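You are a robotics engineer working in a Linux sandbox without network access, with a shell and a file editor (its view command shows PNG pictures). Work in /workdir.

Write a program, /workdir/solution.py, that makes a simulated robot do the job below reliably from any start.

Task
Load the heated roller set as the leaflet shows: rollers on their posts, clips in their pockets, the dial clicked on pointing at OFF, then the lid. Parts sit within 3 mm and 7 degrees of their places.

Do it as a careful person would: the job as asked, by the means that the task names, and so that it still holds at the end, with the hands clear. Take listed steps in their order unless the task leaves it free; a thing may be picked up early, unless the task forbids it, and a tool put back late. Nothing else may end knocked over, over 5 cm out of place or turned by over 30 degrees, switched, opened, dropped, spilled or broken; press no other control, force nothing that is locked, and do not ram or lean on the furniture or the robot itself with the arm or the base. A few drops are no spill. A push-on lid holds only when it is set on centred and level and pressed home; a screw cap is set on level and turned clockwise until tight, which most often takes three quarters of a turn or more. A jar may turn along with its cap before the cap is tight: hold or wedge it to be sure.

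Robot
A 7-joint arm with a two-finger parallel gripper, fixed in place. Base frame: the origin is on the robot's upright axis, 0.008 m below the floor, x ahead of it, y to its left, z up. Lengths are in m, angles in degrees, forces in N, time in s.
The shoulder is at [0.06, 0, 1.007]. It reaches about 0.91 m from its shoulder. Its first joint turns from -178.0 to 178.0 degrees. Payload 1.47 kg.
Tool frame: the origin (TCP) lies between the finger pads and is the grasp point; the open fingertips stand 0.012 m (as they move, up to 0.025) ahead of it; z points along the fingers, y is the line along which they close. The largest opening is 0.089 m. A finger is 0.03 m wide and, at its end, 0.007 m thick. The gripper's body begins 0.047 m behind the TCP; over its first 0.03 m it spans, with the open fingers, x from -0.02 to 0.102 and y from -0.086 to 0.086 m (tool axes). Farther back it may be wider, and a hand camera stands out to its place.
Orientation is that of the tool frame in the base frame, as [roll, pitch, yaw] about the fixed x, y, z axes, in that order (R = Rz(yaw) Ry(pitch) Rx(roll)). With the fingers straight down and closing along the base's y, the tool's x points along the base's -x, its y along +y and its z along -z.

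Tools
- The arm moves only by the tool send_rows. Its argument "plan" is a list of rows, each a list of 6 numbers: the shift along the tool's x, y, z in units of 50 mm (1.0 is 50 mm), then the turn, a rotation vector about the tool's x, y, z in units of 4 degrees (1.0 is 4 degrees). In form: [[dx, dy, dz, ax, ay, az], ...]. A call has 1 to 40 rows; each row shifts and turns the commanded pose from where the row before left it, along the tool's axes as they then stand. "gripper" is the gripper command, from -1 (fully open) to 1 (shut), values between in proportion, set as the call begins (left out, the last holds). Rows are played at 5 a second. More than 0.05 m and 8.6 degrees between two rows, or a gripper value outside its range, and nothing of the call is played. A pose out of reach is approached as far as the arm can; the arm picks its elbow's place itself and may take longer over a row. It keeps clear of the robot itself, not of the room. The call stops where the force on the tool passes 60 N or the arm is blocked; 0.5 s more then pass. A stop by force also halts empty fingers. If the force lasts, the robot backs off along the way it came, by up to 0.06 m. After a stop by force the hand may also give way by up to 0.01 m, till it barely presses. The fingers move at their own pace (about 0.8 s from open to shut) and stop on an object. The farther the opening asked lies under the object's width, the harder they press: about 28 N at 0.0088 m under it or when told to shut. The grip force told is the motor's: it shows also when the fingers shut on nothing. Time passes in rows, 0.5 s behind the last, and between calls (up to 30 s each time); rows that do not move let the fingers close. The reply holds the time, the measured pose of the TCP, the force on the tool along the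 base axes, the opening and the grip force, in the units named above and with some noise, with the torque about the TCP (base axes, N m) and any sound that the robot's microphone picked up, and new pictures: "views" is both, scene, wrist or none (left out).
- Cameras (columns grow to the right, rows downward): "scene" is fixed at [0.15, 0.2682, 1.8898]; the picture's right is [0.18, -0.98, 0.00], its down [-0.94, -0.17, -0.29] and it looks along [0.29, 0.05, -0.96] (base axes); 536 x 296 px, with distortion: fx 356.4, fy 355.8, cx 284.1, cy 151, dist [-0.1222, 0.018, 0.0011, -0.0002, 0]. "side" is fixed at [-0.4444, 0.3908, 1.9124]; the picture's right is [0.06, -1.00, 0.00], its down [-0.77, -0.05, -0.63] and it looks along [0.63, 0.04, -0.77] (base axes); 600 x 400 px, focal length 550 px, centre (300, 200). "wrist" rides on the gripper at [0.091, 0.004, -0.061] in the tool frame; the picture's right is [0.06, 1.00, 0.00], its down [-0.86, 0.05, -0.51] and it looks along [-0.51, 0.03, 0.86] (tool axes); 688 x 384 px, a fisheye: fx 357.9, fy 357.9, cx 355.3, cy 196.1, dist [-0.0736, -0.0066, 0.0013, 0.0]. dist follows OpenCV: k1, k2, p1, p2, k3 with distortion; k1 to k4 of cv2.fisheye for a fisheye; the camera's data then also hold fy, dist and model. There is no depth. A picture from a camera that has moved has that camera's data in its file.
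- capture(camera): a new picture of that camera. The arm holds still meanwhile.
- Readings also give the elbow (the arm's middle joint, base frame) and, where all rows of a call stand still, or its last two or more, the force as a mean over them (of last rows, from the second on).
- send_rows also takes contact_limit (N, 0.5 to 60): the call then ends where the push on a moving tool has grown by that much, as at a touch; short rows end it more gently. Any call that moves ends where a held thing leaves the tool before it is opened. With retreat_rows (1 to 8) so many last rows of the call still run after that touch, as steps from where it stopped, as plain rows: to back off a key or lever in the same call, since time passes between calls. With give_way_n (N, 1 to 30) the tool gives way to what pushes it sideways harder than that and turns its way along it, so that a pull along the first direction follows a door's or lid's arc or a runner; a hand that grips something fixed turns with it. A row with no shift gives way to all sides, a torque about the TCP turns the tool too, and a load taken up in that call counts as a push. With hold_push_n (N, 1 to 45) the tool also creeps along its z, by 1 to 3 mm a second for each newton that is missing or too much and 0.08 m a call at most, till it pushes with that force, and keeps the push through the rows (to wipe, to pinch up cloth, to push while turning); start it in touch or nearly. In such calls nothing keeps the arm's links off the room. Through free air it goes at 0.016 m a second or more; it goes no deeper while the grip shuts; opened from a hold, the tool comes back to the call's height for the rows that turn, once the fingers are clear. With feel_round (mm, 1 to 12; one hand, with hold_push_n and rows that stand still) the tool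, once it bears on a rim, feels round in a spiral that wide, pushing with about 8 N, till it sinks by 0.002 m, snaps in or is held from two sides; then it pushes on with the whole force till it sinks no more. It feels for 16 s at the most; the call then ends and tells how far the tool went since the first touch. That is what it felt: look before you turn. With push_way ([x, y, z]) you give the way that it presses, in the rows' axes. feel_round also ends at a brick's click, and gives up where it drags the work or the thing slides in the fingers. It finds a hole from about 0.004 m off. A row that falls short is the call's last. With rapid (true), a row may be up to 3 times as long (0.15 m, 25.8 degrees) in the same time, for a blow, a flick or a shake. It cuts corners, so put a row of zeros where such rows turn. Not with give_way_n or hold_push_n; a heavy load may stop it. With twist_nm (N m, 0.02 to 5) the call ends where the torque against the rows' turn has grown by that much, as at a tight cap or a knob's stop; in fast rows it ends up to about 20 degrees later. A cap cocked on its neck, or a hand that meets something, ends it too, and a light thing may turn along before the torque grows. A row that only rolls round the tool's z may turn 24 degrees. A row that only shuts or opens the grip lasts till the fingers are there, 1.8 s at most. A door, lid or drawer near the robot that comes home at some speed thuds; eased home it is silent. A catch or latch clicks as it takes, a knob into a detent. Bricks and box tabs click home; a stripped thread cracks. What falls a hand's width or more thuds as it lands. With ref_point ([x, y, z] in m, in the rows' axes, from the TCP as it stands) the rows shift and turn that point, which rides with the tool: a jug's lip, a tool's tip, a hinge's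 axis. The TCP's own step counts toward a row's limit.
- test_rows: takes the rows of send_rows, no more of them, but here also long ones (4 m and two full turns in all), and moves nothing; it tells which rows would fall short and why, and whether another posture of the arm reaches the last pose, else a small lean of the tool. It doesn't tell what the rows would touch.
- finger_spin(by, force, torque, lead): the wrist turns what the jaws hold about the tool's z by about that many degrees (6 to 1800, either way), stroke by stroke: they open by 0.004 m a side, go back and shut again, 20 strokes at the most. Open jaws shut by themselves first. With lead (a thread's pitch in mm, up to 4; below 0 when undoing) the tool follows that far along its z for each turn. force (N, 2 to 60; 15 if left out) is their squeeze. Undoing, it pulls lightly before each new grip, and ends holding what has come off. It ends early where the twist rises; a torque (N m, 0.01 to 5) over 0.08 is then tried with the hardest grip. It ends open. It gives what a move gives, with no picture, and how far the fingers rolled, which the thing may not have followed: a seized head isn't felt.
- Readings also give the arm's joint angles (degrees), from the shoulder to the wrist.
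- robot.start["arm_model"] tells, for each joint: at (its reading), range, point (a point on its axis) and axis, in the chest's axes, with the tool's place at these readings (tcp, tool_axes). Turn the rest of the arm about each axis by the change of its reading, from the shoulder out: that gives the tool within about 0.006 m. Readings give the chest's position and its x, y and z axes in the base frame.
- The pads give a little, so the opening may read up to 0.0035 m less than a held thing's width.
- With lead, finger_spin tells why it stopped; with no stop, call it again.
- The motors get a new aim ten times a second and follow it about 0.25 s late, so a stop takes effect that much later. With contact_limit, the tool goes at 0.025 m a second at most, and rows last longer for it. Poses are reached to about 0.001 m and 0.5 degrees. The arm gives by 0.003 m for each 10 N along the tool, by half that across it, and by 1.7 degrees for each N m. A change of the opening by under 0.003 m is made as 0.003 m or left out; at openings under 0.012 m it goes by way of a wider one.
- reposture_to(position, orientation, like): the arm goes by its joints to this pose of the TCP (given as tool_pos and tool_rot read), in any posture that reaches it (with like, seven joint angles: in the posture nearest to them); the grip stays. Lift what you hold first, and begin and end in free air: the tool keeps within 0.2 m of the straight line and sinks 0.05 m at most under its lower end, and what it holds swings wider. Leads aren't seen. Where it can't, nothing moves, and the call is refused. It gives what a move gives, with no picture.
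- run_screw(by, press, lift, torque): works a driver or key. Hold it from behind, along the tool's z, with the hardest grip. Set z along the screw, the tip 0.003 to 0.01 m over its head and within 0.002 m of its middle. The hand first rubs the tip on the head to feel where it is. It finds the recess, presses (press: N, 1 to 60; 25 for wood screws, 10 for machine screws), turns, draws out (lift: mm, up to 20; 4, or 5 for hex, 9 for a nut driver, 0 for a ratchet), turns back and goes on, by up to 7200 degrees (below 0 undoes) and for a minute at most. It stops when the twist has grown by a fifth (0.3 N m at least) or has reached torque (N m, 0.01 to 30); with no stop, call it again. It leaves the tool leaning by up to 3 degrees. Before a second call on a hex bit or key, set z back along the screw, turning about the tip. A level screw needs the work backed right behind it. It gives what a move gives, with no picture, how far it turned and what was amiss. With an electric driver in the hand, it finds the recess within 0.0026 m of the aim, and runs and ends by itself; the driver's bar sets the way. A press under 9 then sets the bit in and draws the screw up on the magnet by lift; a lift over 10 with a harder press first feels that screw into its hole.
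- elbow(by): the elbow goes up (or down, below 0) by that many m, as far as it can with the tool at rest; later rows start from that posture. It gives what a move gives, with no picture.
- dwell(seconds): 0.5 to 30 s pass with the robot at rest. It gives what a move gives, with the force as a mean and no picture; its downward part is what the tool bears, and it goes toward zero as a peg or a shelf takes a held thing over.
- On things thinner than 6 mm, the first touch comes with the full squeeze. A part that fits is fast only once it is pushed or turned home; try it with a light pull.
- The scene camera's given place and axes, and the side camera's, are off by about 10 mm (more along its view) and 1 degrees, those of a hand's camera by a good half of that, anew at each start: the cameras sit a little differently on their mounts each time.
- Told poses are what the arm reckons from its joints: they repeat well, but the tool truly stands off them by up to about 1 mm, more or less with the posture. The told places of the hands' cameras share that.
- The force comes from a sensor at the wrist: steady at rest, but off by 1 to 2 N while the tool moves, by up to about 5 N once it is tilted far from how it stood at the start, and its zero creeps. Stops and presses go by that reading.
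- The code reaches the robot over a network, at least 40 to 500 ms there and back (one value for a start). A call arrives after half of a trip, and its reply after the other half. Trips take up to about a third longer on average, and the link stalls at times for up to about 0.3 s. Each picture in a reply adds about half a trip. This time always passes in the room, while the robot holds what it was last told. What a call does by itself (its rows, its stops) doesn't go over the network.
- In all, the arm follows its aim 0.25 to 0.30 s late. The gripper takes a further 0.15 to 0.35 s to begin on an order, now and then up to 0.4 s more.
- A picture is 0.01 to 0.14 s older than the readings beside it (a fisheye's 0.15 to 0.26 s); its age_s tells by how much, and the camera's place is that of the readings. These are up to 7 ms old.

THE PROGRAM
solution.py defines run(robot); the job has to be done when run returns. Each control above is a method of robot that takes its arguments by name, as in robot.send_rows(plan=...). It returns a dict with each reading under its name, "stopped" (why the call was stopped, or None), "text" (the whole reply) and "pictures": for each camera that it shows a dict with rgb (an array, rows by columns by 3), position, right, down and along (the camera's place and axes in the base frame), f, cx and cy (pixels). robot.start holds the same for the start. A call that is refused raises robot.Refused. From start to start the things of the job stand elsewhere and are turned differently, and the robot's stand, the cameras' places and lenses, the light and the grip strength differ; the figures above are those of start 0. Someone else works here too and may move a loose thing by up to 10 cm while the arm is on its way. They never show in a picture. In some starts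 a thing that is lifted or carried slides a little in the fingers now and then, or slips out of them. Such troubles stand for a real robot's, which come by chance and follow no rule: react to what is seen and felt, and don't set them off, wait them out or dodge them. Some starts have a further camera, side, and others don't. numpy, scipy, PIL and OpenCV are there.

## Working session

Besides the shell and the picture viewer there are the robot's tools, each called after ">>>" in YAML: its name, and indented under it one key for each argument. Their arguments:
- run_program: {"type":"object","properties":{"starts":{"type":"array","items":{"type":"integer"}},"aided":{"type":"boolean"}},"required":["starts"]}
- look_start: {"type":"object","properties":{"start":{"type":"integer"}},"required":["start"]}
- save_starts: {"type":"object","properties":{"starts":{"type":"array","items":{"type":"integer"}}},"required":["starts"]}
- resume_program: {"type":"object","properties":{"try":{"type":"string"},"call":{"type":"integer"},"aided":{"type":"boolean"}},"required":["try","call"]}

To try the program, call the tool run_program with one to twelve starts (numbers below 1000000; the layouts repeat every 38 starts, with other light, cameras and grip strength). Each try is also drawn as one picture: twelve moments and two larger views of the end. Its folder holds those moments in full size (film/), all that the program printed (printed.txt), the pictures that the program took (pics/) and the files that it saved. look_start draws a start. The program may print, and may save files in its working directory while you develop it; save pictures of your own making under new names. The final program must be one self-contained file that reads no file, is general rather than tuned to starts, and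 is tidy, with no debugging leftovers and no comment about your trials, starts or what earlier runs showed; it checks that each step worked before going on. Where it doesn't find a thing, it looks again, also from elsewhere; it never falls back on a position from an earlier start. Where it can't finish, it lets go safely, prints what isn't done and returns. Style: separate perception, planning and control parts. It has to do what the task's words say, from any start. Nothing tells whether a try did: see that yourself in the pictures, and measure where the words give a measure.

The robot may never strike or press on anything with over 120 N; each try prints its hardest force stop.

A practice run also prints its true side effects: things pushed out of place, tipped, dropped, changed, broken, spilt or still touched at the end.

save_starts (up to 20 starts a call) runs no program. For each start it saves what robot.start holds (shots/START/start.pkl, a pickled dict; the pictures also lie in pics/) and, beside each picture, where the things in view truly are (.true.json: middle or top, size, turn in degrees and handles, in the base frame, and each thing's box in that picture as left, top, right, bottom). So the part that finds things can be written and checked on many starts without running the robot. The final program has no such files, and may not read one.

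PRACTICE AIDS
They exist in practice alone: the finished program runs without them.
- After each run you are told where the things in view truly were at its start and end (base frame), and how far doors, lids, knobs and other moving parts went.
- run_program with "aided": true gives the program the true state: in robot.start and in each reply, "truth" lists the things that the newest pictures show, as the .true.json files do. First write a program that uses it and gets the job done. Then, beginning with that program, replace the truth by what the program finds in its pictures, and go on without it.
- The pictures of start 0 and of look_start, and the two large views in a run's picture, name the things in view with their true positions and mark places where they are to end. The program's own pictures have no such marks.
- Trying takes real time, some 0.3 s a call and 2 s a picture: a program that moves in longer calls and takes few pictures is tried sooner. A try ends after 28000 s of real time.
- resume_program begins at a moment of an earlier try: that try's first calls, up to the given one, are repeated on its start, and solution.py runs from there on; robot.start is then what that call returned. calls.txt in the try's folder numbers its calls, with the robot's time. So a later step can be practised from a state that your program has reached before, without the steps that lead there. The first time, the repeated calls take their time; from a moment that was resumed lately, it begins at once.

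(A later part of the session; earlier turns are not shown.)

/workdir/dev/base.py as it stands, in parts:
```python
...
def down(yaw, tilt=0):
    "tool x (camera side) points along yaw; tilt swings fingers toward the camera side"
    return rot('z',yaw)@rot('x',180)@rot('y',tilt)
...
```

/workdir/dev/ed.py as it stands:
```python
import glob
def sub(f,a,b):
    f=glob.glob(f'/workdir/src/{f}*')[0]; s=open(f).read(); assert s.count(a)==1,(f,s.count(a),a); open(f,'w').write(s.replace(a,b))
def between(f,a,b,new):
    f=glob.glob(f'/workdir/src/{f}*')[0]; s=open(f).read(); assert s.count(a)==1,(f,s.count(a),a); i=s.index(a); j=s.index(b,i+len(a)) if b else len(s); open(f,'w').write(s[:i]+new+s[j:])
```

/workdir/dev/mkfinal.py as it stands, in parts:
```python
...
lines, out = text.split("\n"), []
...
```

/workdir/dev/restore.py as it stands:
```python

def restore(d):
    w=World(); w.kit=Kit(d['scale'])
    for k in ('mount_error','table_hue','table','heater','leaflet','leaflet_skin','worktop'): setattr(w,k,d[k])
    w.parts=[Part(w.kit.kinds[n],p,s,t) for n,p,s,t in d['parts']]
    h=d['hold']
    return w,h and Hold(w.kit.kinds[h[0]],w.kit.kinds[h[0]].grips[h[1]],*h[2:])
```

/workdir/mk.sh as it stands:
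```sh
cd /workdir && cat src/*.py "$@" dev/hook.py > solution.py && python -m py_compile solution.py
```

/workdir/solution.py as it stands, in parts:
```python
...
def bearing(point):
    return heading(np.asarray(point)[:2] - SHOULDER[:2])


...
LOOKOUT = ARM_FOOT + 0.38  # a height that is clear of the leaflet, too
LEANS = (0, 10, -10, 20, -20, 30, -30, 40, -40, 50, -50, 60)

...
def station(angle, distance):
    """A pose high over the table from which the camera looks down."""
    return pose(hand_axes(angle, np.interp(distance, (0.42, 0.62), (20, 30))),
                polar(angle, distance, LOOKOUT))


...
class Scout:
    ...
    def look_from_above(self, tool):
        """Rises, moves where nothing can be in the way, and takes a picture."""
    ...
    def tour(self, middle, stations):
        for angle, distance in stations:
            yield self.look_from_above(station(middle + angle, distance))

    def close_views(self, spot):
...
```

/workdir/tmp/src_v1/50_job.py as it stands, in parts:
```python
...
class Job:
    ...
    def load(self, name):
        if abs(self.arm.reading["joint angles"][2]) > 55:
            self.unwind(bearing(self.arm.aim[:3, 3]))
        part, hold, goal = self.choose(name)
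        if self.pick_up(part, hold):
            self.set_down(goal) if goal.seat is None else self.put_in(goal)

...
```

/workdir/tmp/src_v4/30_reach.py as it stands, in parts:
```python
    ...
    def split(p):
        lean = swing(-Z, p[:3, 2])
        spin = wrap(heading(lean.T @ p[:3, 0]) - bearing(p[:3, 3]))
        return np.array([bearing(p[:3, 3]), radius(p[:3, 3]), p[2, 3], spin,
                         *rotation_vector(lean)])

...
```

>>> run_program:
  starts: [164,165,166,167,168,169,170,171,172,173,174,175]

```text
start 164: the program ran to its end; ended at 2346 s after 1236 calls; force stops 0; side effects: hr small3 on the floor; picture: runs/030_start164/film.png
truly, at the start (base frame, m): roller heater middle [0.368, 0.372, 0.773], turned -108.0 degrees; large heated roller middle [0.174, 0.427, 0.76], turned -80.0 degrees; large heated roller middle [0.523, 0.181, 0.76], turned 149.0 degrees; large heated roller middle [0.571, 0.39, 0.76], turned -83.0 degrees; large heated roller middle [0.521, 0.326, 0.76], turned 5.0 degrees; medium heated roller middle [0.493, 0.253, 0.76], turned -45.0 degrees; medium heated roller middle [0.196, 0.486, 0.76], turned -55.0 degrees; medium heated roller middle [0.175, 0.351, 0.76], turned 40.0 degrees; medium heated roller middle [0.642, 0.342, 0.76], turned 160.0 degrees; small heated roller middle [0.091, 0.471, 0.76], turned -66.0 degrees; small heated roller middle [-0.002, 0.453, 0.76], turned 107.0 degrees; small heated roller middle [0.457, 0.194, 0.76], turned -63.0 degrees; small heated roller middle [0.177, 0.585, 0.76], turned 7.0 degrees; white roller clip middle [-0.102, 0.548, 0.748], turned 41.0 degrees; white roller clip middle [-0.019, 0.499, 0.748], turned 135.0 degrees; white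 roller clip middle [0.048, 0.578, 0.748], turned -37.0 degrees
truly, at the end (base frame, m): roller heater middle [0.368, 0.372, 0.773], turned -108.0 degrees; large heated roller middle [0.413, 0.308, 0.803], turned -115.0 degrees; large heated roller middle [0.429, 0.356, 0.803], turned 177.0 degrees; large heated roller middle [0.46, 0.451, 0.803], turned -71.0 degrees; large heated roller middle [0.444, 0.403, 0.803], turned 17.0 degrees; medium heated roller middle [0.368, 0.323, 0.803], turned -63.0 degrees; medium heated roller middle [0.384, 0.371, 0.803], turned -103.0 degrees; medium heated roller middle [0.399, 0.418, 0.803], turned -10.0 degrees; medium heated roller middle [0.415, 0.465, 0.803], turned -168.0 degrees; small heated roller middle [0.344, 0.383, 0.803], turned -132.0 degrees; small heated roller middle [0.36, 0.431, 0.803], turned 34.0 degrees; small heated roller middle [0.329, 0.336, 0.803], turned 7.0 degrees; small heated roller middle [0.194, 0.546, 0.001], turned 151.0 degrees; white roller clip middle [-0.102, 0.548, 0.748], turned 41.0 degrees; white roller clip middle [-0.019, 0.499, 0.748], turned 135.0 degrees; white roller clip middle [0.048, 0.578, 0.748], turned -37.0 degrees
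Setback: the part slipped out of the fingers
Setback: the part slipped out of the fingers
Setback: the small part does not lie as it seemed to
Setback: the arm did not get to its lookout
Setback: the arm did not get to its lookout
Setback: the part slipped out of the fingers
Setback: the arm did not get to its lookout
Setback: the arm did not get to its lookout
Setback: the arm did not get to its lookout
Setback: no small part was found that the hand can take
Setback: the arm did not get to its lookout
Setback: the arm did not get to its lookout
Setback: the arm did not get to its lookout
Setback: the arm did not get to its lookout
Setback: the arm did not get to its lookout
Setback: the arm did not get to its lookout
Setback: the arm did not get to its lookout
Setback: the arm did not get to its lookout
Setback: the arm did not get to its lookout
Not done: 1 x small, 4 x clip, 1 x dial, 1 x lid, the dial's click

start 165: the program ran to its end; ended at 687 s after 381 calls; force stops 0; side effects: none; picture: runs/030_start165/film.png
truly, at the start (base frame, m): roller heater middle [0.591, 0.27, 0.787], turned 118.0 degrees; large heated roller middle [0.529, 0.054, 0.774], turned -35.0 degrees; large heated roller middle [0.568, -0.043, 0.774], turned -87.0 degrees; large heated roller middle [0.351, 0.322, 0.774], turned -139.0 degrees; large heated roller middle [0.65, 0.002, 0.774], turned -15.0 degrees; medium heated roller middle [0.373, 0.416, 0.774], turned -160.0 degrees; medium heated roller middle [0.504, 0.012, 0.774], turned -52.0 degrees; medium heated roller middle [0.483, 0.511, 0.774], turned -84.0 degrees; medium heated roller middle [0.759, 0.045, 0.774], turned 10.0 degrees; small heated roller middle [0.652, 0.073, 0.774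], turned -175.0 degrees; small heated roller middle [0.293, 0.413, 0.774], turned -145.0 degrees; small heated roller middle [0.386, 0.271, 0.774], turned -55.0 degrees; small heated roller middle [0.501, 0.442, 0.774], turned 76.0 degrees; white roller clip middle [0.201, 0.532, 0.762], turned -46.0 degrees; white roller clip middle [0.268, 0.466, 0.762], turned -54.0 degrees; white roller clip middle [0.323, 0.476, 0.762], turned -26.0 degrees
truly, at the end (base frame, m): roller heater middle [0.591, 0.27, 0.787], turned 118.0 degrees; large heated roller middle [0.562, 0.194, 0.816], turned -82.0 degrees; large heated roller middle [0.585, 0.15, 0.816], turned -58.0 degrees; large heated roller middle [0.514, 0.281, 0.816], turned -114.0 degrees; large heated roller middle [0.538, 0.237, 0.816], turned 13.0 degrees; medium heated roller middle [0.556, 0.303, 0.816], turned 178.0 degrees; medium heated roller middle [0.626, 0.172, 0.816], turned -38.0 degrees; medium heated roller middle [0.58, 0.26, 0.816], turned -111.0 degrees; medium heated roller middle [0.602, 0.216, 0.816], turned 28.0 degrees; small heated roller middle [0.639, 0.235, 0.816], turned -162.0 degrees; small heated roller middle [0.592, 0.323, 0.816], turned -146.0 degrees; small heated roller middle [0.662, 0.192, 0.816], turned -73.0 degrees; small heated roller middle [0.616, 0.279, 0.816], turned 59.0 degrees; white roller clip middle [0.513, 0.341, 0.804], turned -62.0 degrees; white roller clip middle [0.569, 0.371, 0.804], turned -62.0 degrees; white roller clip middle [0.54, 0.356, 0.804], turned 118.0 degrees
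Done: the set is loaded and closed.

start 166: the program ran to its end; ended at 766 s after 399 calls; force stops 0; side effects: none; picture: runs/030_start166/film.png
truly, at the start (base frame, m): roller heater middle [0.37, 0.395, 0.78], turned -41.0 degrees; large heated roller middle [0.644, 0.34, 0.767], turned -39.0 degrees; large heated roller middle [0.592, 0.149, 0.767], turned -71.0 degrees; large heated roller middle [0.575, 0.318, 0.767], turned 110.0 degrees; large heated roller middle [0.549, 0.181, 0.767], turned -13.0 degrees; medium heated roller middle [0.062, 0.487, 0.767], turned -85.0 degrees; medium heated roller middle [0.199, 0.568, 0.767], turned 158.0 degrees; medium heated roller middle [0.235, 0.51, 0.767], turned 47.0 degrees; medium heated roller middle [0.437, 0.21, 0.767], turned 143.0 degrees; small heated roller middle [0.131, 0.567, 0.767], turned -153.0 degrees; small heated roller middle [0.133, 0.631, 0.767], turned -108.0 degrees; small heated roller middle [0.558, 0.233, 0.767], turned -23.0 degrees; small heated roller middle [0.154, 0.444, 0.767], turned 18.0 degrees; white roller clip middle [0.048, 0.547, 0.754], turned 158.0 degrees; white roller clip middle [0.005, 0.524, 0.754], turned -58.0 degrees; white roller clip middle [-0.011, 0.616, 0.754], turned 136.0 degrees
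truly, at the end (base frame, m): roller heater middle [0.37, 0.395, 0.78], turned -41.0 degrees; large heated roller middle [0.408, 0.445, 0.81], turned -17.0 degrees; large heated roller middle [0.371, 0.478, 0.81], turned 21.0 degrees; large heated roller middle [0.333, 0.511, 0.81], turned 143.0 degrees; large heated roller middle [0.446, 0.412, 0.81], turned -37.0 degrees; medium heated roller middle [0.415, 0.376, 0.81], turned -132.0 degrees; medium heated roller middle [0.378, 0.409, 0.81], turned 132.0 degrees; medium heated roller middle [0.339, 0.443, 0.81], turned -41.0 degrees; medium heated roller middle [0.301, 0.476, 0.81], turned -124.0 degrees; small heated roller middle [0.35, 0.378, 0.81], turned -180.0 degrees; small heated roller middle [0.312, 0.411, 0.81], turned -136.0 degrees; small heated roller middle [0.388, 0.345, 0.81], turned -3.0 degrees; small heated roller middle [0.274, 0.444, 0.81], turned 11.0 degrees; white roller clip middle [0.449, 0.331, 0.797], turned -41.0 degrees; white roller clip middle [0.47, 0.356, 0.797], turned 139.0 degrees; white roller clip middle [0.427, 0.307, 0.797], turned -41.0 degrees
Setback: the part slipped out of the fingers
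Done: the set is loaded and closed.

start 167: the program ran to its end; ended at 683 s after 354 calls; force stops 0; side effects: none; picture: runs/030_start167/film.png
truly, at the start (base frame, m): roller heater middle [0.434, 0.144, 0.791], turned -51.0 degrees; large heated roller middle [0.484, -0.213, 0.777], turned 9.0 degrees; large heated roller middle [0.276, 0.364, 0.777], turned -177.0 degrees; large heated roller middle [0.421, 0.357, 0.777], turned -83.0 degrees; large heated roller middle [0.494, -0.122, 0.777], turned 98.0 degrees; medium heated roller middle [0.566, -0.12, 0.777], turned 169.0 degrees; medium heated roller middle [0.578, -0.026, 0.777], turned -109.0 degrees; medium heated roller middle [0.298, 0.293, 0.777], turned -74.0 degrees; medium heated roller middle [0.441, -0.091, 0.777], turned -25.0 degrees; small heated roller middle [0.219, 0.308, 0.777], turned -52.0 degrees; small heated roller middle [0.231, 0.255, 0.777], turned -15.0 degrees; small heated roller middle [0.67, -0.055, 0.777], turned -49.0 degrees; small heated roller middle [0.317, 0.026, 0.777], turned -150.0 degrees; white roller clip middle [0.129, 0.431, 0.764], turned 141.0 degrees; white roller clip middle [0.164, 0.377, 0.764], turned -73.0 degrees; white roller clip middle [0.182, 0.443, 0.764], turned -29.0 degrees
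truly, at the end (base frame, m): roller heater middle [0.434, 0.144, 0.791], turned -51.0 degrees; large heated roller middle [0.416, 0.27, 0.821], turned 82.0 degrees; large heated roller middle [0.449, 0.23, 0.821], turned 115.0 degrees; large heated roller middle [0.482, 0.188, 0.821], turned -118.0 degrees; large heated roller middle [0.515, 0.148, 0.821], turned 106.0 degrees; medium heated roller middle [0.377, 0.239, 0.821], turned -141.0 degrees; medium heated roller middle [0.443, 0.157, 0.821], turned -85.0 degrees; medium heated roller middle [0.476, 0.117, 0.821], turned -112.0 degrees; medium heated roller middle [0.411, 0.198, 0.821], turned 14.0 degrees; small heated roller middle [0.443, 0.089, 0.821], turned -103.0 degrees; small heated roller middle [0.343, 0.212, 0.821], turned -38.0 degrees; small heated roller middle [0.409, 0.13, 0.821], turned -27.0 degrees; small heated roller middle [0.376, 0.17, 0.821], turned -127.0 degrees; white roller clip middle [0.528, 0.086, 0.808], turned -51.0 degrees; white roller clip middle [0.555, 0.106, 0.808], turned 129.0 degrees; white roller clip middle [0.503, 0.064, 0.808], turned 129.0 degrees
Setback: the clip part does not lie as it seemed to
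Done: the set is loaded and closed.

start 168: the program ran to its end; ended at 648 s after 338 calls; force stops 0; side effects: none; picture: runs/030_start168/film.png
truly, at the start (base frame, m): roller heater middle [0.547, 0.35, 0.793], turned 50.0 degrees; large heated roller middle [0.413, 0.544, 0.779], turned 148.0 degrees; large heated roller middle [0.7, 0.155, 0.779], turned 1.0 degrees; large heated roller middle [0.762, 0.207, 0.779], turned -13.0 degrees; large heated roller middle [0.545, 0.106, 0.779], turned -46.0 degrees; medium heated roller middle [0.531, 0.049, 0.779], turned -139.0 degrees; medium heated roller middle [0.284, 0.456, 0.779], turned 40.0 degrees; medium heated roller middle [0.327, 0.506, 0.779], turned -52.0 degrees; medium heated roller middle [0.335, 0.393, 0.779], turned -32.0 degrees; small heated roller middle [0.375, 0.425, 0.779], turned -34.0 degrees; small heated roller middle [0.656, 0.075, 0.779], turned 55.0 degrees; small heated roller middle [0.616, 0.126, 0.779], turned -129.0 degrees; small heated roller middle [0.438, 0.489, 0.779], turned 99.0 degrees; white roller clip middle [0.223, 0.566, 0.766], turned -87.0 degrees; white roller clip middle [0.408, 0.657, 0.766], turned -178.0 degrees; white roller clip middle [0.467, 0.583, 0.766], turned -23.0 degrees
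truly, at the end (base frame, m): roller heater middle [0.547, 0.35, 0.793], turned 50.0 degrees; large heated roller middle [0.459, 0.348, 0.824], turned 126.0 degrees; large heated roller middle [0.527, 0.429, 0.824], turned 29.0 degrees; large heated roller middle [0.426, 0.307, 0.824], turned 7.0 degrees; large heated roller middle [0.493, 0.389, 0.824], turned -26.0 degrees; medium heated roller middle [0.565, 0.398, 0.824], turned -126.0 degrees; medium heated roller middle [0.498, 0.316, 0.824], turned -16.0 degrees; medium heated roller middle [0.464, 0.275, 0.824], turned -110.0 degrees; medium heated roller middle [0.532, 0.357, 0.824], turned -74.0 degrees; small heated roller middle [0.6, 0.37, 0.824], turned -73.0 degrees; small heated roller middle [0.566, 0.329, 0.824], turned 73.0 degrees; small heated roller middle [0.532, 0.288, 0.824], turned -123.0 degrees; small heated roller middle [0.498, 0.248, 0.824], turned 75.0 degrees; white roller clip middle [0.585, 0.457, 0.811], turned -130.0 degrees; white roller clip middle [0.637, 0.412, 0.811], turned -130.0 degrees; white roller clip middle [0.611, 0.435, 0.811], turned 50.0 degrees
Done: the set is loaded and closed.

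start 169: the program ran to its end; ended at 773 s after 387 calls; force stops 0; side effects: none; picture: runs/030_start169/film.png
truly, at the start (base frame, m): roller heater middle [0.455, 0.489, 0.793], turned -51.0 degrees; large heated roller middle [0.142, 0.527, 0.78], turned -71.0 degrees; large heated roller middle [0.189, 0.603, 0.78], turned -33.0 degrees; large heated roller middle [0.445, 0.249, 0.78], turned 12.0 degrees; large heated roller middle [0.595, 0.224, 0.78], turned -25.0 degrees; medium heated roller middle [0.653, 0.37, 0.78], turned -141.0 degrees; medium heated roller middle [0.186, 0.548, 0.78], turned -144.0 degrees; medium heated roller middle [0.341, 0.339, 0.78], turned -66.0 degrees; medium heated roller middle [0.597, 0.309, 0.78], turned -131.0 degrees; small heated roller middle [0.32, 0.715, 0.78], turned -96.0 degrees; small heated roller middle [0.537, 0.157, 0.78], turned 8.0 degrees; small heated roller middle [0.104, 0.468, 0.78], turned 51.0 degrees; small heated roller middle [0.293, 0.372, 0.78], turned -1.0 degrees; white roller clip middle [0.01, 0.674, 0.767], turned -167.0 degrees; white roller clip middle [0.088, 0.559, 0.767], turned -69.0 degrees; white roller clip middle [0.124, 0.731, 0.767], turned -179.0 degrees
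truly, at the end (base frame, m): roller heater middle [0.455, 0.49, 0.793], turned -51.0 degrees; large heated roller middle [0.47, 0.571, 0.822], turned -16.0 degrees; large heated roller middle [0.533, 0.493, 0.822], turned -69.0 degrees; large heated roller middle [0.502, 0.531, 0.822], turned 66.0 degrees; large heated roller middle [0.438, 0.61, 0.822], turned 15.0 degrees; medium heated roller middle [0.465, 0.502, 0.822], turned -122.0 degrees; medium heated roller middle [0.497, 0.463, 0.822], turned -170.0 degrees; medium heated roller middle [0.401, 0.58, 0.822], turned -56.0 degrees; medium heated roller middle [0.433, 0.541, 0.822], turned -107.0 degrees; small heated roller middle [0.369, 0.554, 0.822], turned -102.0 degrees; small heated roller middle [0.4, 0.515, 0.822], turned 47.0 degrees; small heated roller middle [0.464, 0.436, 0.822], turned 15.0 degrees; small heated roller middle [0.432, 0.475, 0.822], turned -6.0 degrees; white roller clip middle [0.496, 0.393, 0.81], turned -51.0 degrees; white roller clip middle [0.547, 0.434, 0.81], turned -51.0 degrees; white roller clip middle [0.571, 0.455, 0.81], turned -51.0 degrees
Done: the set is loaded and closed.

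start 170: the program ran to its end; ended at 675 s after 346 calls; force stops 0; side effects: none; picture: runs/030_start170/film.png
truly, at the start (base frame, m): roller heater middle [0.452, 0.438, 0.791], turned 125.0 degrees; large heated roller middle [0.272, 0.566, 0.777], turned -178.0 degrees; large heated roller middle [0.591, 0.181, 0.777], turned 46.0 degrees; large heated roller middle [0.32, 0.621, 0.777], turned 137.0 degrees; large heated roller middle [0.248, 0.474, 0.777], turned -144.0 degrees; medium heated roller middle [0.418, 0.144, 0.777], turned -32.0 degrees; medium heated roller middle [0.152, 0.446, 0.777], turned -58.0 degrees; medium heated roller middle [0.242, 0.338, 0.777], turned -173.0 degrees; medium heated roller middle [0.6, 0.305, 0.777], turned 3.0 degrees; small heated roller middle [0.227, 0.638, 0.777], turned -32.0 degrees; small heated roller middle [0.462, 0.131, 0.777], turned -25.0 degrees; small heated roller middle [0.468, 0.19, 0.777], turned 46.0 degrees; small heated roller middle [0.395, 0.239, 0.777], turned -115.0 degrees; white roller clip middle [0.051, 0.536, 0.763], turned 154.0 degrees; white roller clip middle [0.178, 0.563, 0.763], turned 16.0 degrees; white roller clip middle [0.161, 0.612, 0.763], turned -114.0 degrees
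truly, at the end (base frame, m): roller heater middle [0.452, 0.438, 0.791], turned 125.0 degrees; large heated roller middle [0.431, 0.352, 0.823], turned 154.0 degrees; large heated roller middle [0.4, 0.396, 0.823], turned 155.0 degrees; large heated roller middle [0.368, 0.44, 0.823], turned 124.0 degrees; large heated roller middle [0.462, 0.307, 0.823], turned -119.0 degrees; medium heated roller middle [0.504, 0.337, 0.823], turned 0.0 degrees; medium heated roller middle [0.472, 0.381, 0.823], turned -95.0 degrees; medium heated roller middle [0.441, 0.426, 0.823], turned 171.0 degrees; medium heated roller middle [0.409, 0.469, 0.823], turned 28.0 degrees; small heated roller middle [0.446, 0.495, 0.823], turned -56.0 degrees; small heated roller middle [0.54, 0.363, 0.823], turned -6.0 degrees; small heated roller middle [0.478, 0.451, 0.823], turned 65.0 degrees; small heated roller middle [0.509, 0.407, 0.823], turned -80.0 degrees; white roller clip middle [0.414, 0.544, 0.809], turned 126.0 degrees; white roller clip middle [0.385, 0.524, 0.809], turned 125.0 degrees; white roller clip middle [0.357, 0.504, 0.809], turned -55.0 degrees
Setback: the clip part does not lie as it seemed to
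Done: the set is loaded and closed.

start 171: the program ran to its end; ended at 777 s after 395 calls; force stops 0; side effects: none; picture: runs/030_start171/film.png
truly, at the start (base frame, m): roller heater middle [0.34, 0.357, 0.792], turned -20.0 degrees; large heated roller middle [0.114, 0.344, 0.778], turned -60.0 degrees; large heated roller middle [0.006, 0.41, 0.778], turned 28.0 degrees; large heated roller middle [0.365, 0.17, 0.778], turned 13.0 degrees; large heated roller middle [0.125, 0.4, 0.778], turned 64.0 degrees; medium heated roller middle [0.43, 0.115, 0.778], turned -155.0 degrees; medium heated roller middle [0.219, 0.542, 0.778], turned 70.0 degrees; medium heated roller middle [0.054, 0.457, 0.778], turned -21.0 degrees; medium heated roller middle [0.549, 0.398, 0.778], turned -75.0 degrees; small heated roller middle [0.487, 0.269, 0.778], turned -26.0 degrees; small heated roller middle [0.5, 0.074, 0.778], turned -22.0 degrees; small heated roller middle [0.113, 0.507, 0.778], turned -154.0 degrees; small heated roller middle [0.503, 0.178, 0.778], turned -5.0 degrees; white roller clip middle [-0.078, 0.458, 0.766], turned 62.0 degrees; white roller clip middle [0.108, 0.597, 0.766], turned -25.0 degrees; white roller clip middle [-0.058, 0.516, 0.766], turned 33.0 degrees
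truly, at the end (base frame, m): roller heater middle [0.34, 0.357, 0.792], turned -20.0 degrees; large heated roller middle [0.31, 0.434, 0.821], turned -124.0 degrees; large heated roller middle [0.263, 0.451, 0.821], turned -4.0 degrees; large heated roller middle [0.357, 0.417, 0.821], turned 9.0 degrees; large heated roller middle [0.405, 0.4, 0.821], turned 30.0 degrees; medium heated roller middle [0.294, 0.389, 0.821], turned -119.0 degrees; medium heated roller middle [0.389, 0.355, 0.821], turned 46.0 degrees; medium heated roller middle [0.341, 0.372, 0.821], turned -56.0 degrees; medium heated roller middle [0.247, 0.407, 0.821], turned -49.0 degrees; small heated roller middle [0.374, 0.316, 0.821], turned 33.0 degrees; small heated roller middle [0.327, 0.333, 0.821], turned 17.0 degrees; small heated roller middle [0.279, 0.35, 0.821], turned 178.0 degrees; small heated roller middle [0.232, 0.367, 0.821], turned 36.0 degrees; white roller clip middle [0.457, 0.387, 0.808], turned -20.0 degrees; white roller clip middle [0.435, 0.325, 0.808], turned 160.0 degrees; white roller clip middle [0.446, 0.356, 0.808], turned -20.0 degrees
Setback: the part slipped out of the fingers
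Done: the set is loaded and closed.

start 172: the program ran to its end; ended at 680 s after 347 calls; force stops 0; side effects: none; picture: runs/030_start172/film.png
truly, at the start (base frame, m): roller heater middle [0.444, 0.21, 0.787], turned -57.0 degrees; large heated roller middle [0.597, -0.024, 0.773], turned -128.0 degrees; large heated roller middle [0.173, 0.28, 0.773], turned -72.0 degrees; large heated roller middle [0.528, -0.063, 0.773], turned 159.0 degrees; large heated roller middle [0.644, 0.004, 0.773], turned -16.0 degrees; medium heated roller middle [0.243, 0.197, 0.773], turned -70.0 degrees; medium heated roller middle [0.553, 0.019, 0.773], turned 33.0 degrees; medium heated roller middle [0.18, 0.367, 0.773], turned 85.0 degrees; medium heated roller middle [0.74, 0.071, 0.773], turned 94.0 degrees; small heated roller middle [0.364, 0.395, 0.773], turned 131.0 degrees; small heated roller middle [0.242, 0.304, 0.773], turned 21.0 degrees; small heated roller middle [0.336, 0.363, 0.773], turned -151.0 degrees; small heated roller middle [0.603, 0.074, 0.773], turned 104.0 degrees; white roller clip middle [0.088, 0.366, 0.76], turned -83.0 degrees; white roller clip middle [0.141, 0.41, 0.76], turned -53.0 degrees; white roller clip middle [0.226, 0.456, 0.76], turned 173.0 degrees
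truly, at the end (base frame, m): roller heater middle [0.444, 0.21, 0.787], turned -57.0 degrees; large heated roller middle [0.527, 0.205, 0.818], turned -97.0 degrees; large heated roller middle [0.497, 0.25, 0.818], turned -143.0 degrees; large heated roller middle [0.44, 0.338, 0.818], turned -123.0 degrees; large heated roller middle [0.469, 0.294, 0.818], turned 18.0 degrees; medium heated roller middle [0.455, 0.222, 0.818], turned -81.0 degrees; medium heated roller middle [0.427, 0.267, 0.818], turned 66.0 degrees; medium heated roller middle [0.398, 0.311, 0.818], turned 70.0 degrees; medium heated roller middle [0.485, 0.178, 0.818], turned 112.0 degrees; small heated roller middle [0.419, 0.198, 0.818], turned 102.0 degrees; small heated roller middle [0.39, 0.243, 0.818], turned -9.0 degrees; small heated roller middle [0.448, 0.154, 0.818], turned 136.0 degrees; small heated roller middle [0.361, 0.287, 0.818], turned 138.0 degrees; white roller clip middle [0.563, 0.161, 0.805], turned 123.0 degrees; white roller clip middle [0.534, 0.141, 0.805], turned 123.0 degrees; white roller clip middle [0.505, 0.122, 0.805], turned 123.0 degrees
Done: the set is loaded and closed.

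start 173: the program ran to its end; ended at 654 s after 371 calls; force stops 0; side effects: none; picture: runs/030_start173/film.png
truly, at the start (base frame, m): roller heater middle [0.317, 0.436, 0.792], turned -43.0 degrees; large heated roller middle [0.002, 0.524, 0.778], turned -27.0 degrees; large heated roller middle [0.466, 0.169, 0.778], turned 124.0 degrees; large heated roller middle [0.474, 0.252, 0.778], turned 99.0 degrees; large heated roller middle [0.174, 0.653, 0.778], turned 91.0 degrees; medium heated roller middle [0.175, 0.546, 0.778], turned -39.0 degrees; medium heated roller middle [0.075, 0.483, 0.778], turned 163.0 degrees; medium heated roller middle [0.085, 0.539, 0.778], turned -17.0 degrees; medium heated roller middle [0.573, 0.316, 0.778], turned -89.0 degrees; small heated roller middle [0.518, 0.255, 0.778], turned -40.0 degrees; small heated roller middle [0.499, 0.095, 0.778], turned 40.0 degrees; small heated roller middle [0.559, 0.365, 0.778], turned -44.0 degrees; small heated roller middle [0.205, 0.319, 0.778], turned -175.0 degrees; white roller clip middle [-0.098, 0.538, 0.766], turned -111.0 degrees; white roller clip middle [-0.083, 0.604, 0.766], turned 58.0 degrees; white roller clip middle [-0.003, 0.596, 0.766], turned -24.0 degrees
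truly, at the end (base frame, m): roller heater middle [0.317, 0.436, 0.792], turned -43.0 degrees; large heated roller middle [0.393, 0.45, 0.821], turned -72.0 degrees; large heated roller middle [0.357, 0.485, 0.821], turned -156.0 degrees; large heated roller middle [0.32, 0.519, 0.821], turned 162.0 degrees; large heated roller middle [0.284, 0.554, 0.821], turned 79.0 degrees; medium heated roller middle [0.325, 0.45, 0.821], turned -29.0 degrees; medium heated roller middle [0.361, 0.415, 0.821], turned 122.0 degrees; medium heated roller middle [0.251, 0.519, 0.821], turned -33.0 degrees; medium heated roller middle [0.288, 0.485, 0.821], turned -87.0 degrees; small heated roller middle [0.296, 0.42, 0.821], turned -13.0 degrees; small heated roller middle [0.222, 0.489, 0.821], turned 101.0 degrees; small heated roller middle [0.259, 0.454, 0.821], turned -9.0 degrees; small heated roller middle [0.332, 0.385, 0.821], turned 157.0 degrees; white roller clip middle [0.415, 0.393, 0.809], turned -43.0 degrees; white roller clip middle [0.37, 0.347, 0.809], turned 137.0 degrees; white roller clip middle [0.393, 0.37, 0.809], turned -43.0 degrees
Done: the set is loaded and closed.

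start 174: the program ran to its end; ended at 814 s after 429 calls; force stops 0; side effects: none; picture: runs/030_start174/film.png
truly, at the start (base frame, m): roller heater middle [0.45, 0.224, 0.786], turned 56.0 degrees; large heated roller middle [0.302, 0.294, 0.772], turned 54.0 degrees; large heated roller middle [0.202, 0.311, 0.772], turned 38.0 degrees; large heated roller middle [0.584, -0.145, 0.772], turned 12.0 degrees; large heated roller middle [0.411, 0.449, 0.772], turned 21.0 degrees; medium heated roller middle [0.232, 0.358, 0.772], turned -90.0 degrees; medium heated roller middle [0.678, 0.002, 0.772], turned -172.0 degrees; medium heated roller middle [0.264, 0.403, 0.772], turned 160.0 degrees; medium heated roller middle [0.546, -0.067, 0.772], turned -42.0 degrees; small heated roller middle [0.587, 0.035, 0.772], turned 140.0 degrees; small heated roller middle [0.385, 0.396, 0.772], turned 28.0 degrees; small heated roller middle [0.431, 0.014, 0.772], turned 38.0 degrees; small heated roller middle [0.617, 0.089, 0.772], turned -179.0 degrees; white roller clip middle [0.159, 0.357, 0.76], turned 17.0 degrees; white roller clip middle [0.134, 0.414, 0.76], turned 58.0 degrees; white roller clip middle [0.208, 0.495, 0.76], turned -57.0 degrees
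truly, at the end (base frame, m): roller heater middle [0.45, 0.225, 0.786], turned 56.0 degrees; large heated roller middle [0.368, 0.215, 0.815], turned 34.0 degrees; large heated roller middle [0.397, 0.256, 0.815], turned 4.0 degrees; large heated roller middle [0.425, 0.298, 0.815], turned 68.0 degrees; large heated roller middle [0.34, 0.174, 0.815], turned 3.0 degrees; medium heated roller middle [0.464, 0.272, 0.815], turned -111.0 degrees; medium heated roller middle [0.379, 0.147, 0.815], turned -176.0 degrees; medium heated roller middle [0.436, 0.23, 0.815], turned 105.0 degrees; medium heated roller middle [0.408, 0.189, 0.815], turned -38.0 degrees; small heated roller middle [0.442, 0.165, 0.815], turned 136.0 degrees; small heated roller middle [0.47, 0.207, 0.815], turned -18.0 degrees; small heated roller middle [0.498, 0.248, 0.815], turned 34.0 degrees; small heated roller middle [0.413, 0.124, 0.815], turned 176.0 degrees; white roller clip middle [0.53, 0.291, 0.802], turned 55.0 degrees; white roller clip middle [0.504, 0.31, 0.802], turned 56.0 degrees; white roller clip middle [0.451, 0.346, 0.802], turned -124.0 degrees
Setback: the part slipped out of the fingers
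Setback: the part slipped out of the fingers
Done: the set is loaded and closed.

start 175: the program ran to its end; ended at 620 s after 344 calls; force stops 0; side effects: none; picture: runs/030_start175/film.png
truly, at the start (base frame, m): roller heater middle [0.56, 0.333, 0.775], turned -141.0 degrees; large heated roller middle [0.703, 0.007, 0.762], turned 56.0 degrees; large heated roller middle [0.331, 0.444, 0.762], turned -52.0 degrees; large heated roller middle [0.434, 0.633, 0.762], turned -128.0 degrees; large heated roller middle [0.647, 0.18, 0.762], turned -49.0 degrees; medium heated roller middle [0.602, 0.082, 0.762], turned -60.0 degrees; medium heated roller middle [0.295, 0.403, 0.762], turned -172.0 degrees; medium heated roller middle [0.385, 0.411, 0.762], turned -71.0 degrees; medium heated roller middle [0.748, 0.305, 0.762], turned -27.0 degrees; small heated roller middle [0.695, 0.104, 0.762], turned 39.0 degrees; small heated roller middle [0.365, 0.341, 0.762], turned -21.0 degrees; small heated roller middle [0.583, 0.12, 0.762], turned 77.0 degrees; small heated roller middle [0.453, 0.468, 0.762], turned -99.0 degrees; white roller clip middle [0.204, 0.461, 0.749], turned -150.0 degrees; white roller clip middle [0.408, 0.501, 0.749], turned -42.0 degrees; white roller clip middle [0.452, 0.52, 0.749], turned -42.0 degrees
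truly, at the end (base frame, m): roller heater middle [0.56, 0.334, 0.775], turned -141.0 degrees; large heated roller middle [0.603, 0.287, 0.805], turned 79.0 degrees; large heated roller middle [0.683, 0.351, 0.805], turned -46.0 degrees; large heated roller middle [0.563, 0.254, 0.805], turned -164.0 degrees; large heated roller middle [0.643, 0.318, 0.805], turned -41.0 degrees; medium heated roller middle [0.573, 0.324, 0.805], turned -28.0 degrees; medium heated roller middle [0.653, 0.388, 0.805], turned 163.0 degrees; medium heated roller middle [0.612, 0.356, 0.805], turned -134.0 degrees; medium heated roller middle [0.533, 0.292, 0.805], turned -32.0 degrees; small heated roller middle [0.506, 0.325, 0.805], turned 18.0 degrees; small heated roller middle [0.626, 0.421, 0.805], turned 29.0 degrees; small heated roller middle [0.586, 0.389, 0.805], turned 102.0 degrees; small heated roller middle [0.546, 0.357, 0.805], turned -166.0 degrees; white roller clip middle [0.525, 0.216, 0.792], turned -141.0 degrees; white roller clip middle [0.503, 0.241, 0.792], turned -141.0 degrees; white roller clip middle [0.483, 0.267, 0.792], turned -141.0 degrees
Done: the set is loaded and closed.
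```

```bash
cd /workdir && ls runs/030_start164 | head; head -c 1500 runs/030_start164/calls.txt; echo; grep -n -i "short\|block\|refus\|left the" runs/030_start164/calls.txt | cut -c1-260 | head -40
```

```text
calls.txt
film
film.png
pics
printed.txt
solution.py
1 1.9 s send_rows
2 4.8 s reposture_to
3 6.2 s send_rows
4 6.3 s capture
5 9.6 s send_rows
6 9.8 s capture
7 12.2 s send_rows
8 12.4 s capture
9 15.5 s send_rows
10 15.7 s capture
11 18.9 s send_rows
12 19.1 s capture
13 21.6 s send_rows
14 21.8 s capture
15 25.1 s send_rows
16 25.2 s capture
17 27.1 s send_rows
18 30.2 s send_rows
19 30.4 s capture
20 32.2 s send_rows
21 35.3 s send_rows
22 35.5 s capture
23 37.3 s send_rows
24 40.5 s send_rows
25 40.7 s capture
26 52.2 s send_rows
27 54.5 s send_rows
28 54.7 s capture
29 55.9 s send_rows
30 58.2 s send_rows
31 59.9 s send_rows
32 63.7 s send_rows
33 65.1 s send_rows
34 65.2 s capture
35 67.3 s send_rows
36 68.3 s send_rows
37 69.2 s send_rows
38 71.5 s send_rows
39 74.0 s send_rows
40 75.8 s send_rows
41 77.9 s send_rows
42 78.1 s capture
43 81.2 s send_rows
44 84.0 s send_rows
45 84.2 s capture
46 85.3 s send_rows
47 87.6 s send_rows
48 89.3 s send_rows
49 92.9 s send_rows
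50 94.2 s send_rows
51 94.4 s capture
52 96.4 s send_rows
53 97.3 s send_rows
54 98.2 s send_rows
55 100.5 s send_rows
56 103.3 s send_rows
57 105.0 s send_rows
58 107.1 s send_rows
59 107.3 s capture
60 111.0 s send_rows
61 113.8 s send_rows
62 114.0 s capture
63 115.1 s send_rows
64 117.4 s send_rows
65 119.3 s send_rows
66 123.5 s send_rows
67 124.8 s send_rows
68 125.0 s capture
69 127.0 s send_rows
70 127.9 s send_rows
71 128.8 s send_rows
72 131.1 s send_rows
73 133.7 s send_rows
74 135.4 s send_rows
75 137.5 s send_rows
76 137.7 s capture
77 141.6
```

View /workdir/runs/030_start164/film.png

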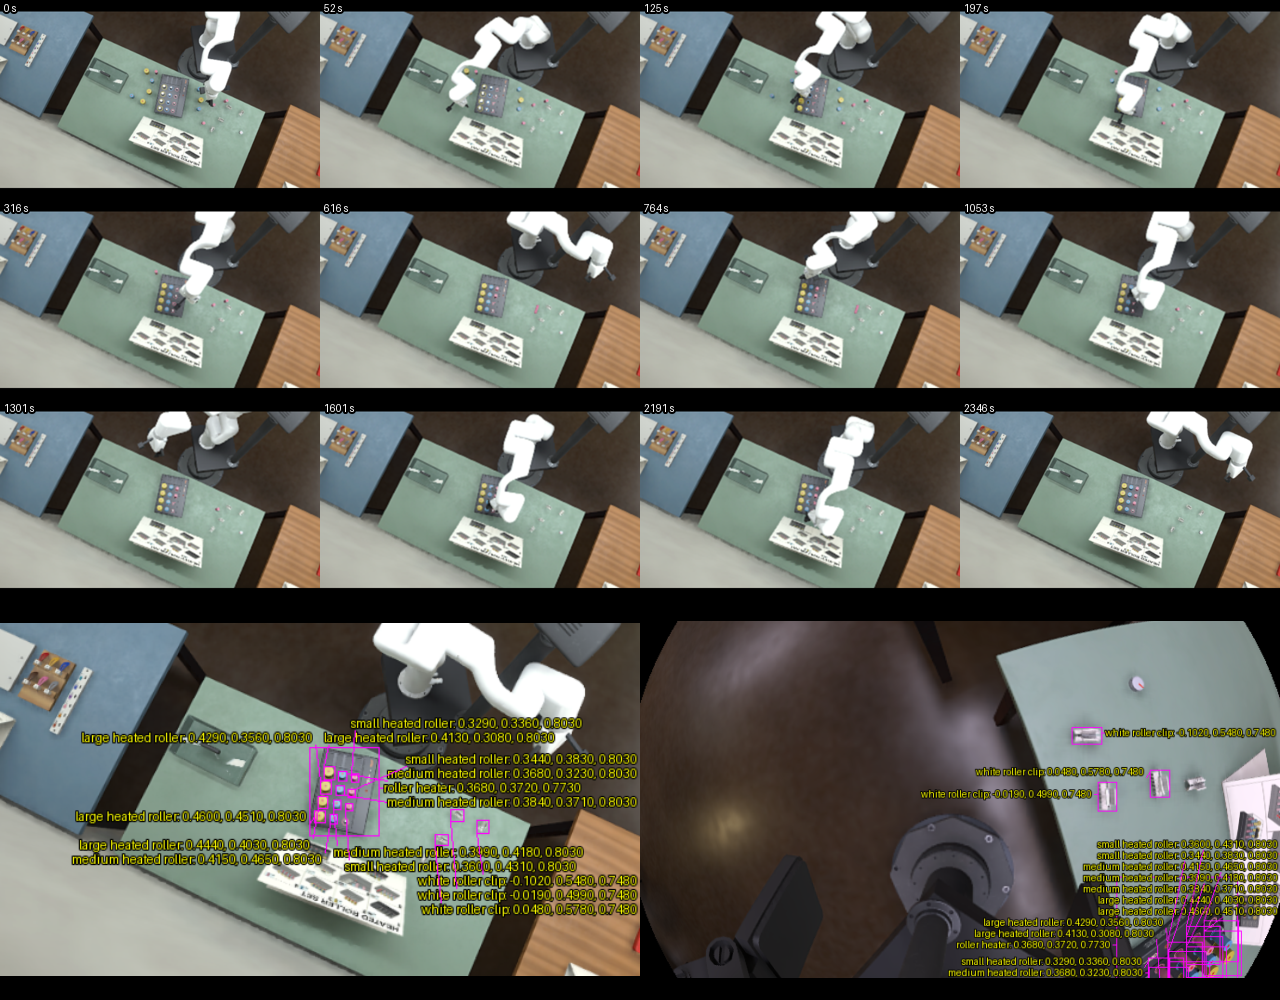

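```bash
cd /workdir && awk '$2>590 && $2<660' runs/030_start164/calls.txt; ls runs/030_start164/film; cat mkres.sh; ls runs/030_start164/pics | tail -3; cat runs/030_start164/pics/$(ls runs/030_start164/pics | grep json | tail -1)
```

```text
302 592.9 s send_rows
303 593.1 s capture
304 596.4 s send_rows
305 596.6 s capture
306 599.1 s send_rows
307 599.3 s capture
308 601.8 s send_rows
309 602.0 s capture
310 604.6 s send_rows
311 604.8 s capture
312 609.1 s send_rows
313 609.3 s capture
314 612.8 s send_rows
315 613.0 s capture
316 615.7 s send_rows
317 617.0 s send_rows
318 622.0 s send_rows
319 622.1 s capture
320 624.5 s reposture_to
321 630.5 s send_rows
322 630.7 s capture
323 633.7 s send_rows
324 633.9 s capture
325 638.4 s send_rows
326 638.6 s capture
327 642.8 s send_rows
328 643.0 s capture
329 646.1 s send_rows
330 648.5 s send_rows
331 648.7 s capture
332 653.6 s send_rows
333 653.8 s capture
334 656.7 s send_rows
335 656.9 s capture
00_0s.png
01_52s.png
02_125s.png
03_197s.png
04_316s.png
05_616s.png
06_764s.png
07_1053s.png
08_1301s.png
09_1601s.png
10_2191s.png
11_2346s.png
# usage: sh mkres.sh runs/X/sNNNN.pkl [extra.py]
cd /workdir && python - "$1" <<'E'
import sys
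open('tmp/resume.py','w').write(open('dev/restore.py').read()+f"""
import pickle
_D=pickle.loads({open(sys.argv[1],'rb').read()!r})
_init=Job.__init__
def _init2(self,robot):
    robot.start=dict(robot.dwell(seconds=.5)); robot.start['pictures']=robot.capture(camera='wrist')['pictures']; robot.start['pictures']['scene']=robot.start['pictures']['wrist']
    _init(self,robot); w,self.handler.hold=restore(_D); self.world.__dict__.update(w.__dict__); self.surveyed=True; self.__dict__.update(_D.get('job',{{}}))
Job.__init__=_init2
""")
E
sh mk.sh tmp/resume.py $2
997_wrist.png
999_wrist.json
999_wrist.png
{"position": [0.305, 0.5178, 1.2118], "right": [0.9307, -0.3638, -0.0392], "down": [-0.3605, -0.93, 0.0716], "along": [-0.0625, -0.0525, -0.9967], "f": 351.2, "cx": 344.4, "cy": 191.9, "fy": 351.2, "dist": [-0.0763, 0.0007, 0.0043, 0.0004], "model": "fisheye", "age_s": 0.171}
```

```bash
cd /workdir && cat > tmp/probe.py <<'EOF'

def run(robot):
    print(robot.start["text"])
EOF
cp tmp/probe.py solution.py
```

```text
(no output)
```

>>> resume_program:
  try: "030_start164"
  call: 316

```text
start 164: the program ran to its end; ended at 616 s after 0 calls; force stops 0; side effects: hr small3 on the floor; picture: runs/031_start164/film.png
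truly, at the start (base frame, m): roller heater middle [0.368, 0.372, 0.773], turned -108.0 degrees; large heated roller middle [0.174, 0.427, 0.76], turned -80.0 degrees; large heated roller middle [0.523, 0.181, 0.76], turned 149.0 degrees; large heated roller middle [0.571, 0.39, 0.76], turned -83.0 degrees; large heated roller middle [0.521, 0.326, 0.76], turned 5.0 degrees; medium heated roller middle [0.493, 0.253, 0.76], turned -45.0 degrees; medium heated roller middle [0.196, 0.486, 0.76], turned -55.0 degrees; medium heated roller middle [0.175, 0.351, 0.76], turned 40.0 degrees; medium heated roller middle [0.642, 0.342, 0.76], turned 160.0 degrees; small heated roller middle [0.091, 0.471, 0.76], turned -66.0 degrees; small heated roller middle [-0.002, 0.453, 0.76], turned 107.0 degrees; small heated roller middle [0.457, 0.194, 0.76], turned -63.0 degrees; small heated roller middle [0.177, 0.585, 0.76], turned 7.0 degrees; white roller clip middle [-0.102, 0.548, 0.748], turned 41.0 degrees; white roller clip middle [-0.019, 0.499, 0.748], turned 135.0 degrees; white roller clip middle [0.048, 0.578, 0.748], turned -37.0 degrees
truly, at the end (base frame, m): roller heater middle [0.368, 0.372, 0.773], turned -108.0 degrees; large heated roller middle [0.413, 0.308, 0.803], turned -115.0 degrees; large heated roller middle [0.429, 0.356, 0.803], turned 177.0 degrees; large heated roller middle [0.46, 0.451, 0.803], turned -71.0 degrees; large heated roller middle [0.444, 0.403, 0.803], turned 17.0 degrees; medium heated roller middle [0.368, 0.323, 0.803], turned -63.0 degrees; medium heated roller middle [0.384, 0.371, 0.803], turned -103.0 degrees; medium heated roller middle [0.399, 0.418, 0.803], turned -10.0 degrees; medium heated roller middle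 [0.415, 0.465, 0.803], turned -168.0 degrees; small heated roller middle [0.344, 0.383, 0.803], turned -132.0 degrees; small heated roller middle [0.068, 0.502, 0.741], turned 154.0 degrees; small heated roller middle [0.329, 0.336, 0.803], turned 7.0 degrees; small heated roller middle [0.194, 0.546, 0.001], turned 151.0 degrees; white roller clip middle [-0.102, 0.548, 0.748], turned 41.0 degrees; white roller clip middle [-0.019, 0.499, 0.748], turned 135.0 degrees; white roller clip middle [0.048, 0.578, 0.748], turned -37.0 degrees
time: 615.7
tool_pos: [-0.193, 0.3702, 1.1224]
tool_rot: [-179.4, -21.8, 124.3]
wrist_force: [0.8, 0.1, -0.1]
torque: [-0.03, 0.14, 0.01]
finger_gap: 0.0889
grasp_force: 0.0
joint angles: [175.5, -31.2, -39.0, 120.0, -25.8, 64.6, 19.7]
elbow: [0.179, 0.024, 1.2792]
out of reach, approached as far as the arm can: row 4 (row 4: the arm would meet the robot's body; short by 0.032 m and 4.0 degrees)
joints allow a turn about the tool's z of: [0.0, 0.0]
chest position: [0.0001, 0.0001, 1.007]
chest axes: [[1.0, 0.0, 0.0], [0.0, 1.0, 0.0], [0.0, 0.0, 1.0]]
```

View /workdir/runs/030_start164/film/05_616s.png

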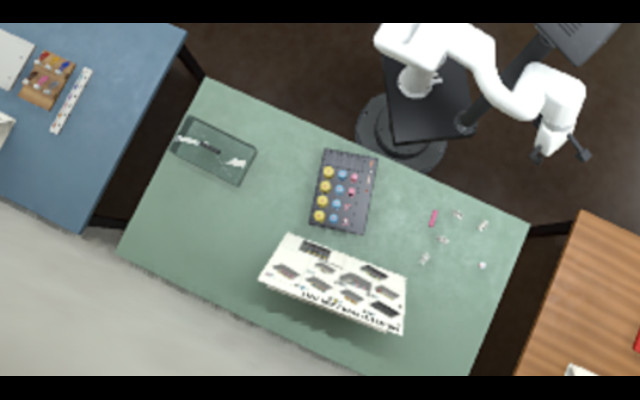

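```bash
cd /workdir && python - <<'EOF'
exec(open('dev/ed.py').read())
sub('35','''LEANS = (0,''','''SWEEP = 108  # how far round to either side a lookout may lie; behind that stands the robot's mast
LEANS = (0,''')
sub('35','''    """A pose high over the table from which the camera looks down."""
''','''    """A pose high over the table from which the camera looks down."""
    angle = np.clip(angle, -SWEEP, SWEEP)
''')
sub('50','''        for angle, distance in stations:
            yield self.look_from_above(station(middle + angle, distance))
''','''        """Pictures from lookouts around a bearing. One that the arm fails to reach is left out."""
        for angle, distance in stations:
            with contextlib.suppress(Setback):
                yield self.look_from_above(station(middle + angle, distance))
''')
EOF
python dev/mkfinal.py && python -m py_compile solution.py && cp solution.py tmp/final_v2.py
python - <<'EOF'
import glob,json,numpy as np
b=[]
for f in glob.glob('/workdir/shots/*/pics/*.true.json')+glob.glob('/workdir/shots/*/*.true.json'):
    d=json.load(open(f))
    things=d if isinstance(d,list) else d.get('things',d)
    for t in (things if isinstance(things,list) else things.values()):
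        p=t.get('middle') or t.get('top')
        if p and 'roller' in t.get('name',''): b.append(np.degrees(np.arctan2(p[1],p[0]-0.06)))
print(len(b),np.min(b),np.max(b),np.quantile(b,[.01,.99]))
EOF
ls runs/030_start166/pics | sed 's/_.*//' | sort -n | uniq | tail -22 | tr '\n' ' '
```

```text
dropped guard: if part.seen_from == 1.0:
dropped guard: if kind:
unused: ['run']
attrs never read: []
2382 lines; over 110: []
over 100: 55
321 328 331 339 342 349 352 360 364 370 373 382 384 387 393 396 403 413 417 423 443 450 Traceback (most recent call last):
  File "<stdin>", line 9, in <module>
    return _wrapreduction(a, np.minimum, 'min', axis, None, out,
                          keepdims=keepdims, initial=initial, where=where)
    return ufunc.reduce(obj, axis, dtype, out, **passkwargs)
           ~~~~~~~~~~~~^^^^^^^^^^^^^^^^^^^^^^^^^^^^^^^^^^^^^
ValueError: zero-size array to reduction operation minimum which has no identity
```

```bash
cd /workdir && cat > tmp/ends.py <<'EOF'
import sys,glob,os,json,numpy as np,cv2
run=sys.argv[1]; starts=sys.argv[2:]
rows=[]
for s in starts:
    d=f'runs/{run}_start{s}'
    fs=sorted(glob.glob(d+'/pics/*_wrist.png'),key=lambda f:int(os.path.basename(f).split('_')[0]))
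    ims=[]
    for k in (-4,-1):
        im=cv2.imread(fs[k]); im=cv2.resize(im,(460,257),interpolation=cv2.INTER_AREA)
        cv2.putText(im,f'{s}',(4,16),0,0.55,(0,255,255),2); ims.append(im)
    rows.append(np.hstack(ims))
if len(rows)%2: rows.append(rows[0]*0)
cv2.imwrite('tmp/a.png',np.vstack([np.hstack(rows[i:i+2]) for i in range(0,len(rows),2)]))
EOF
python tmp/ends.py 030 166 167 168 169 170 171 172 173 174 175
```

```text
(no output)
```

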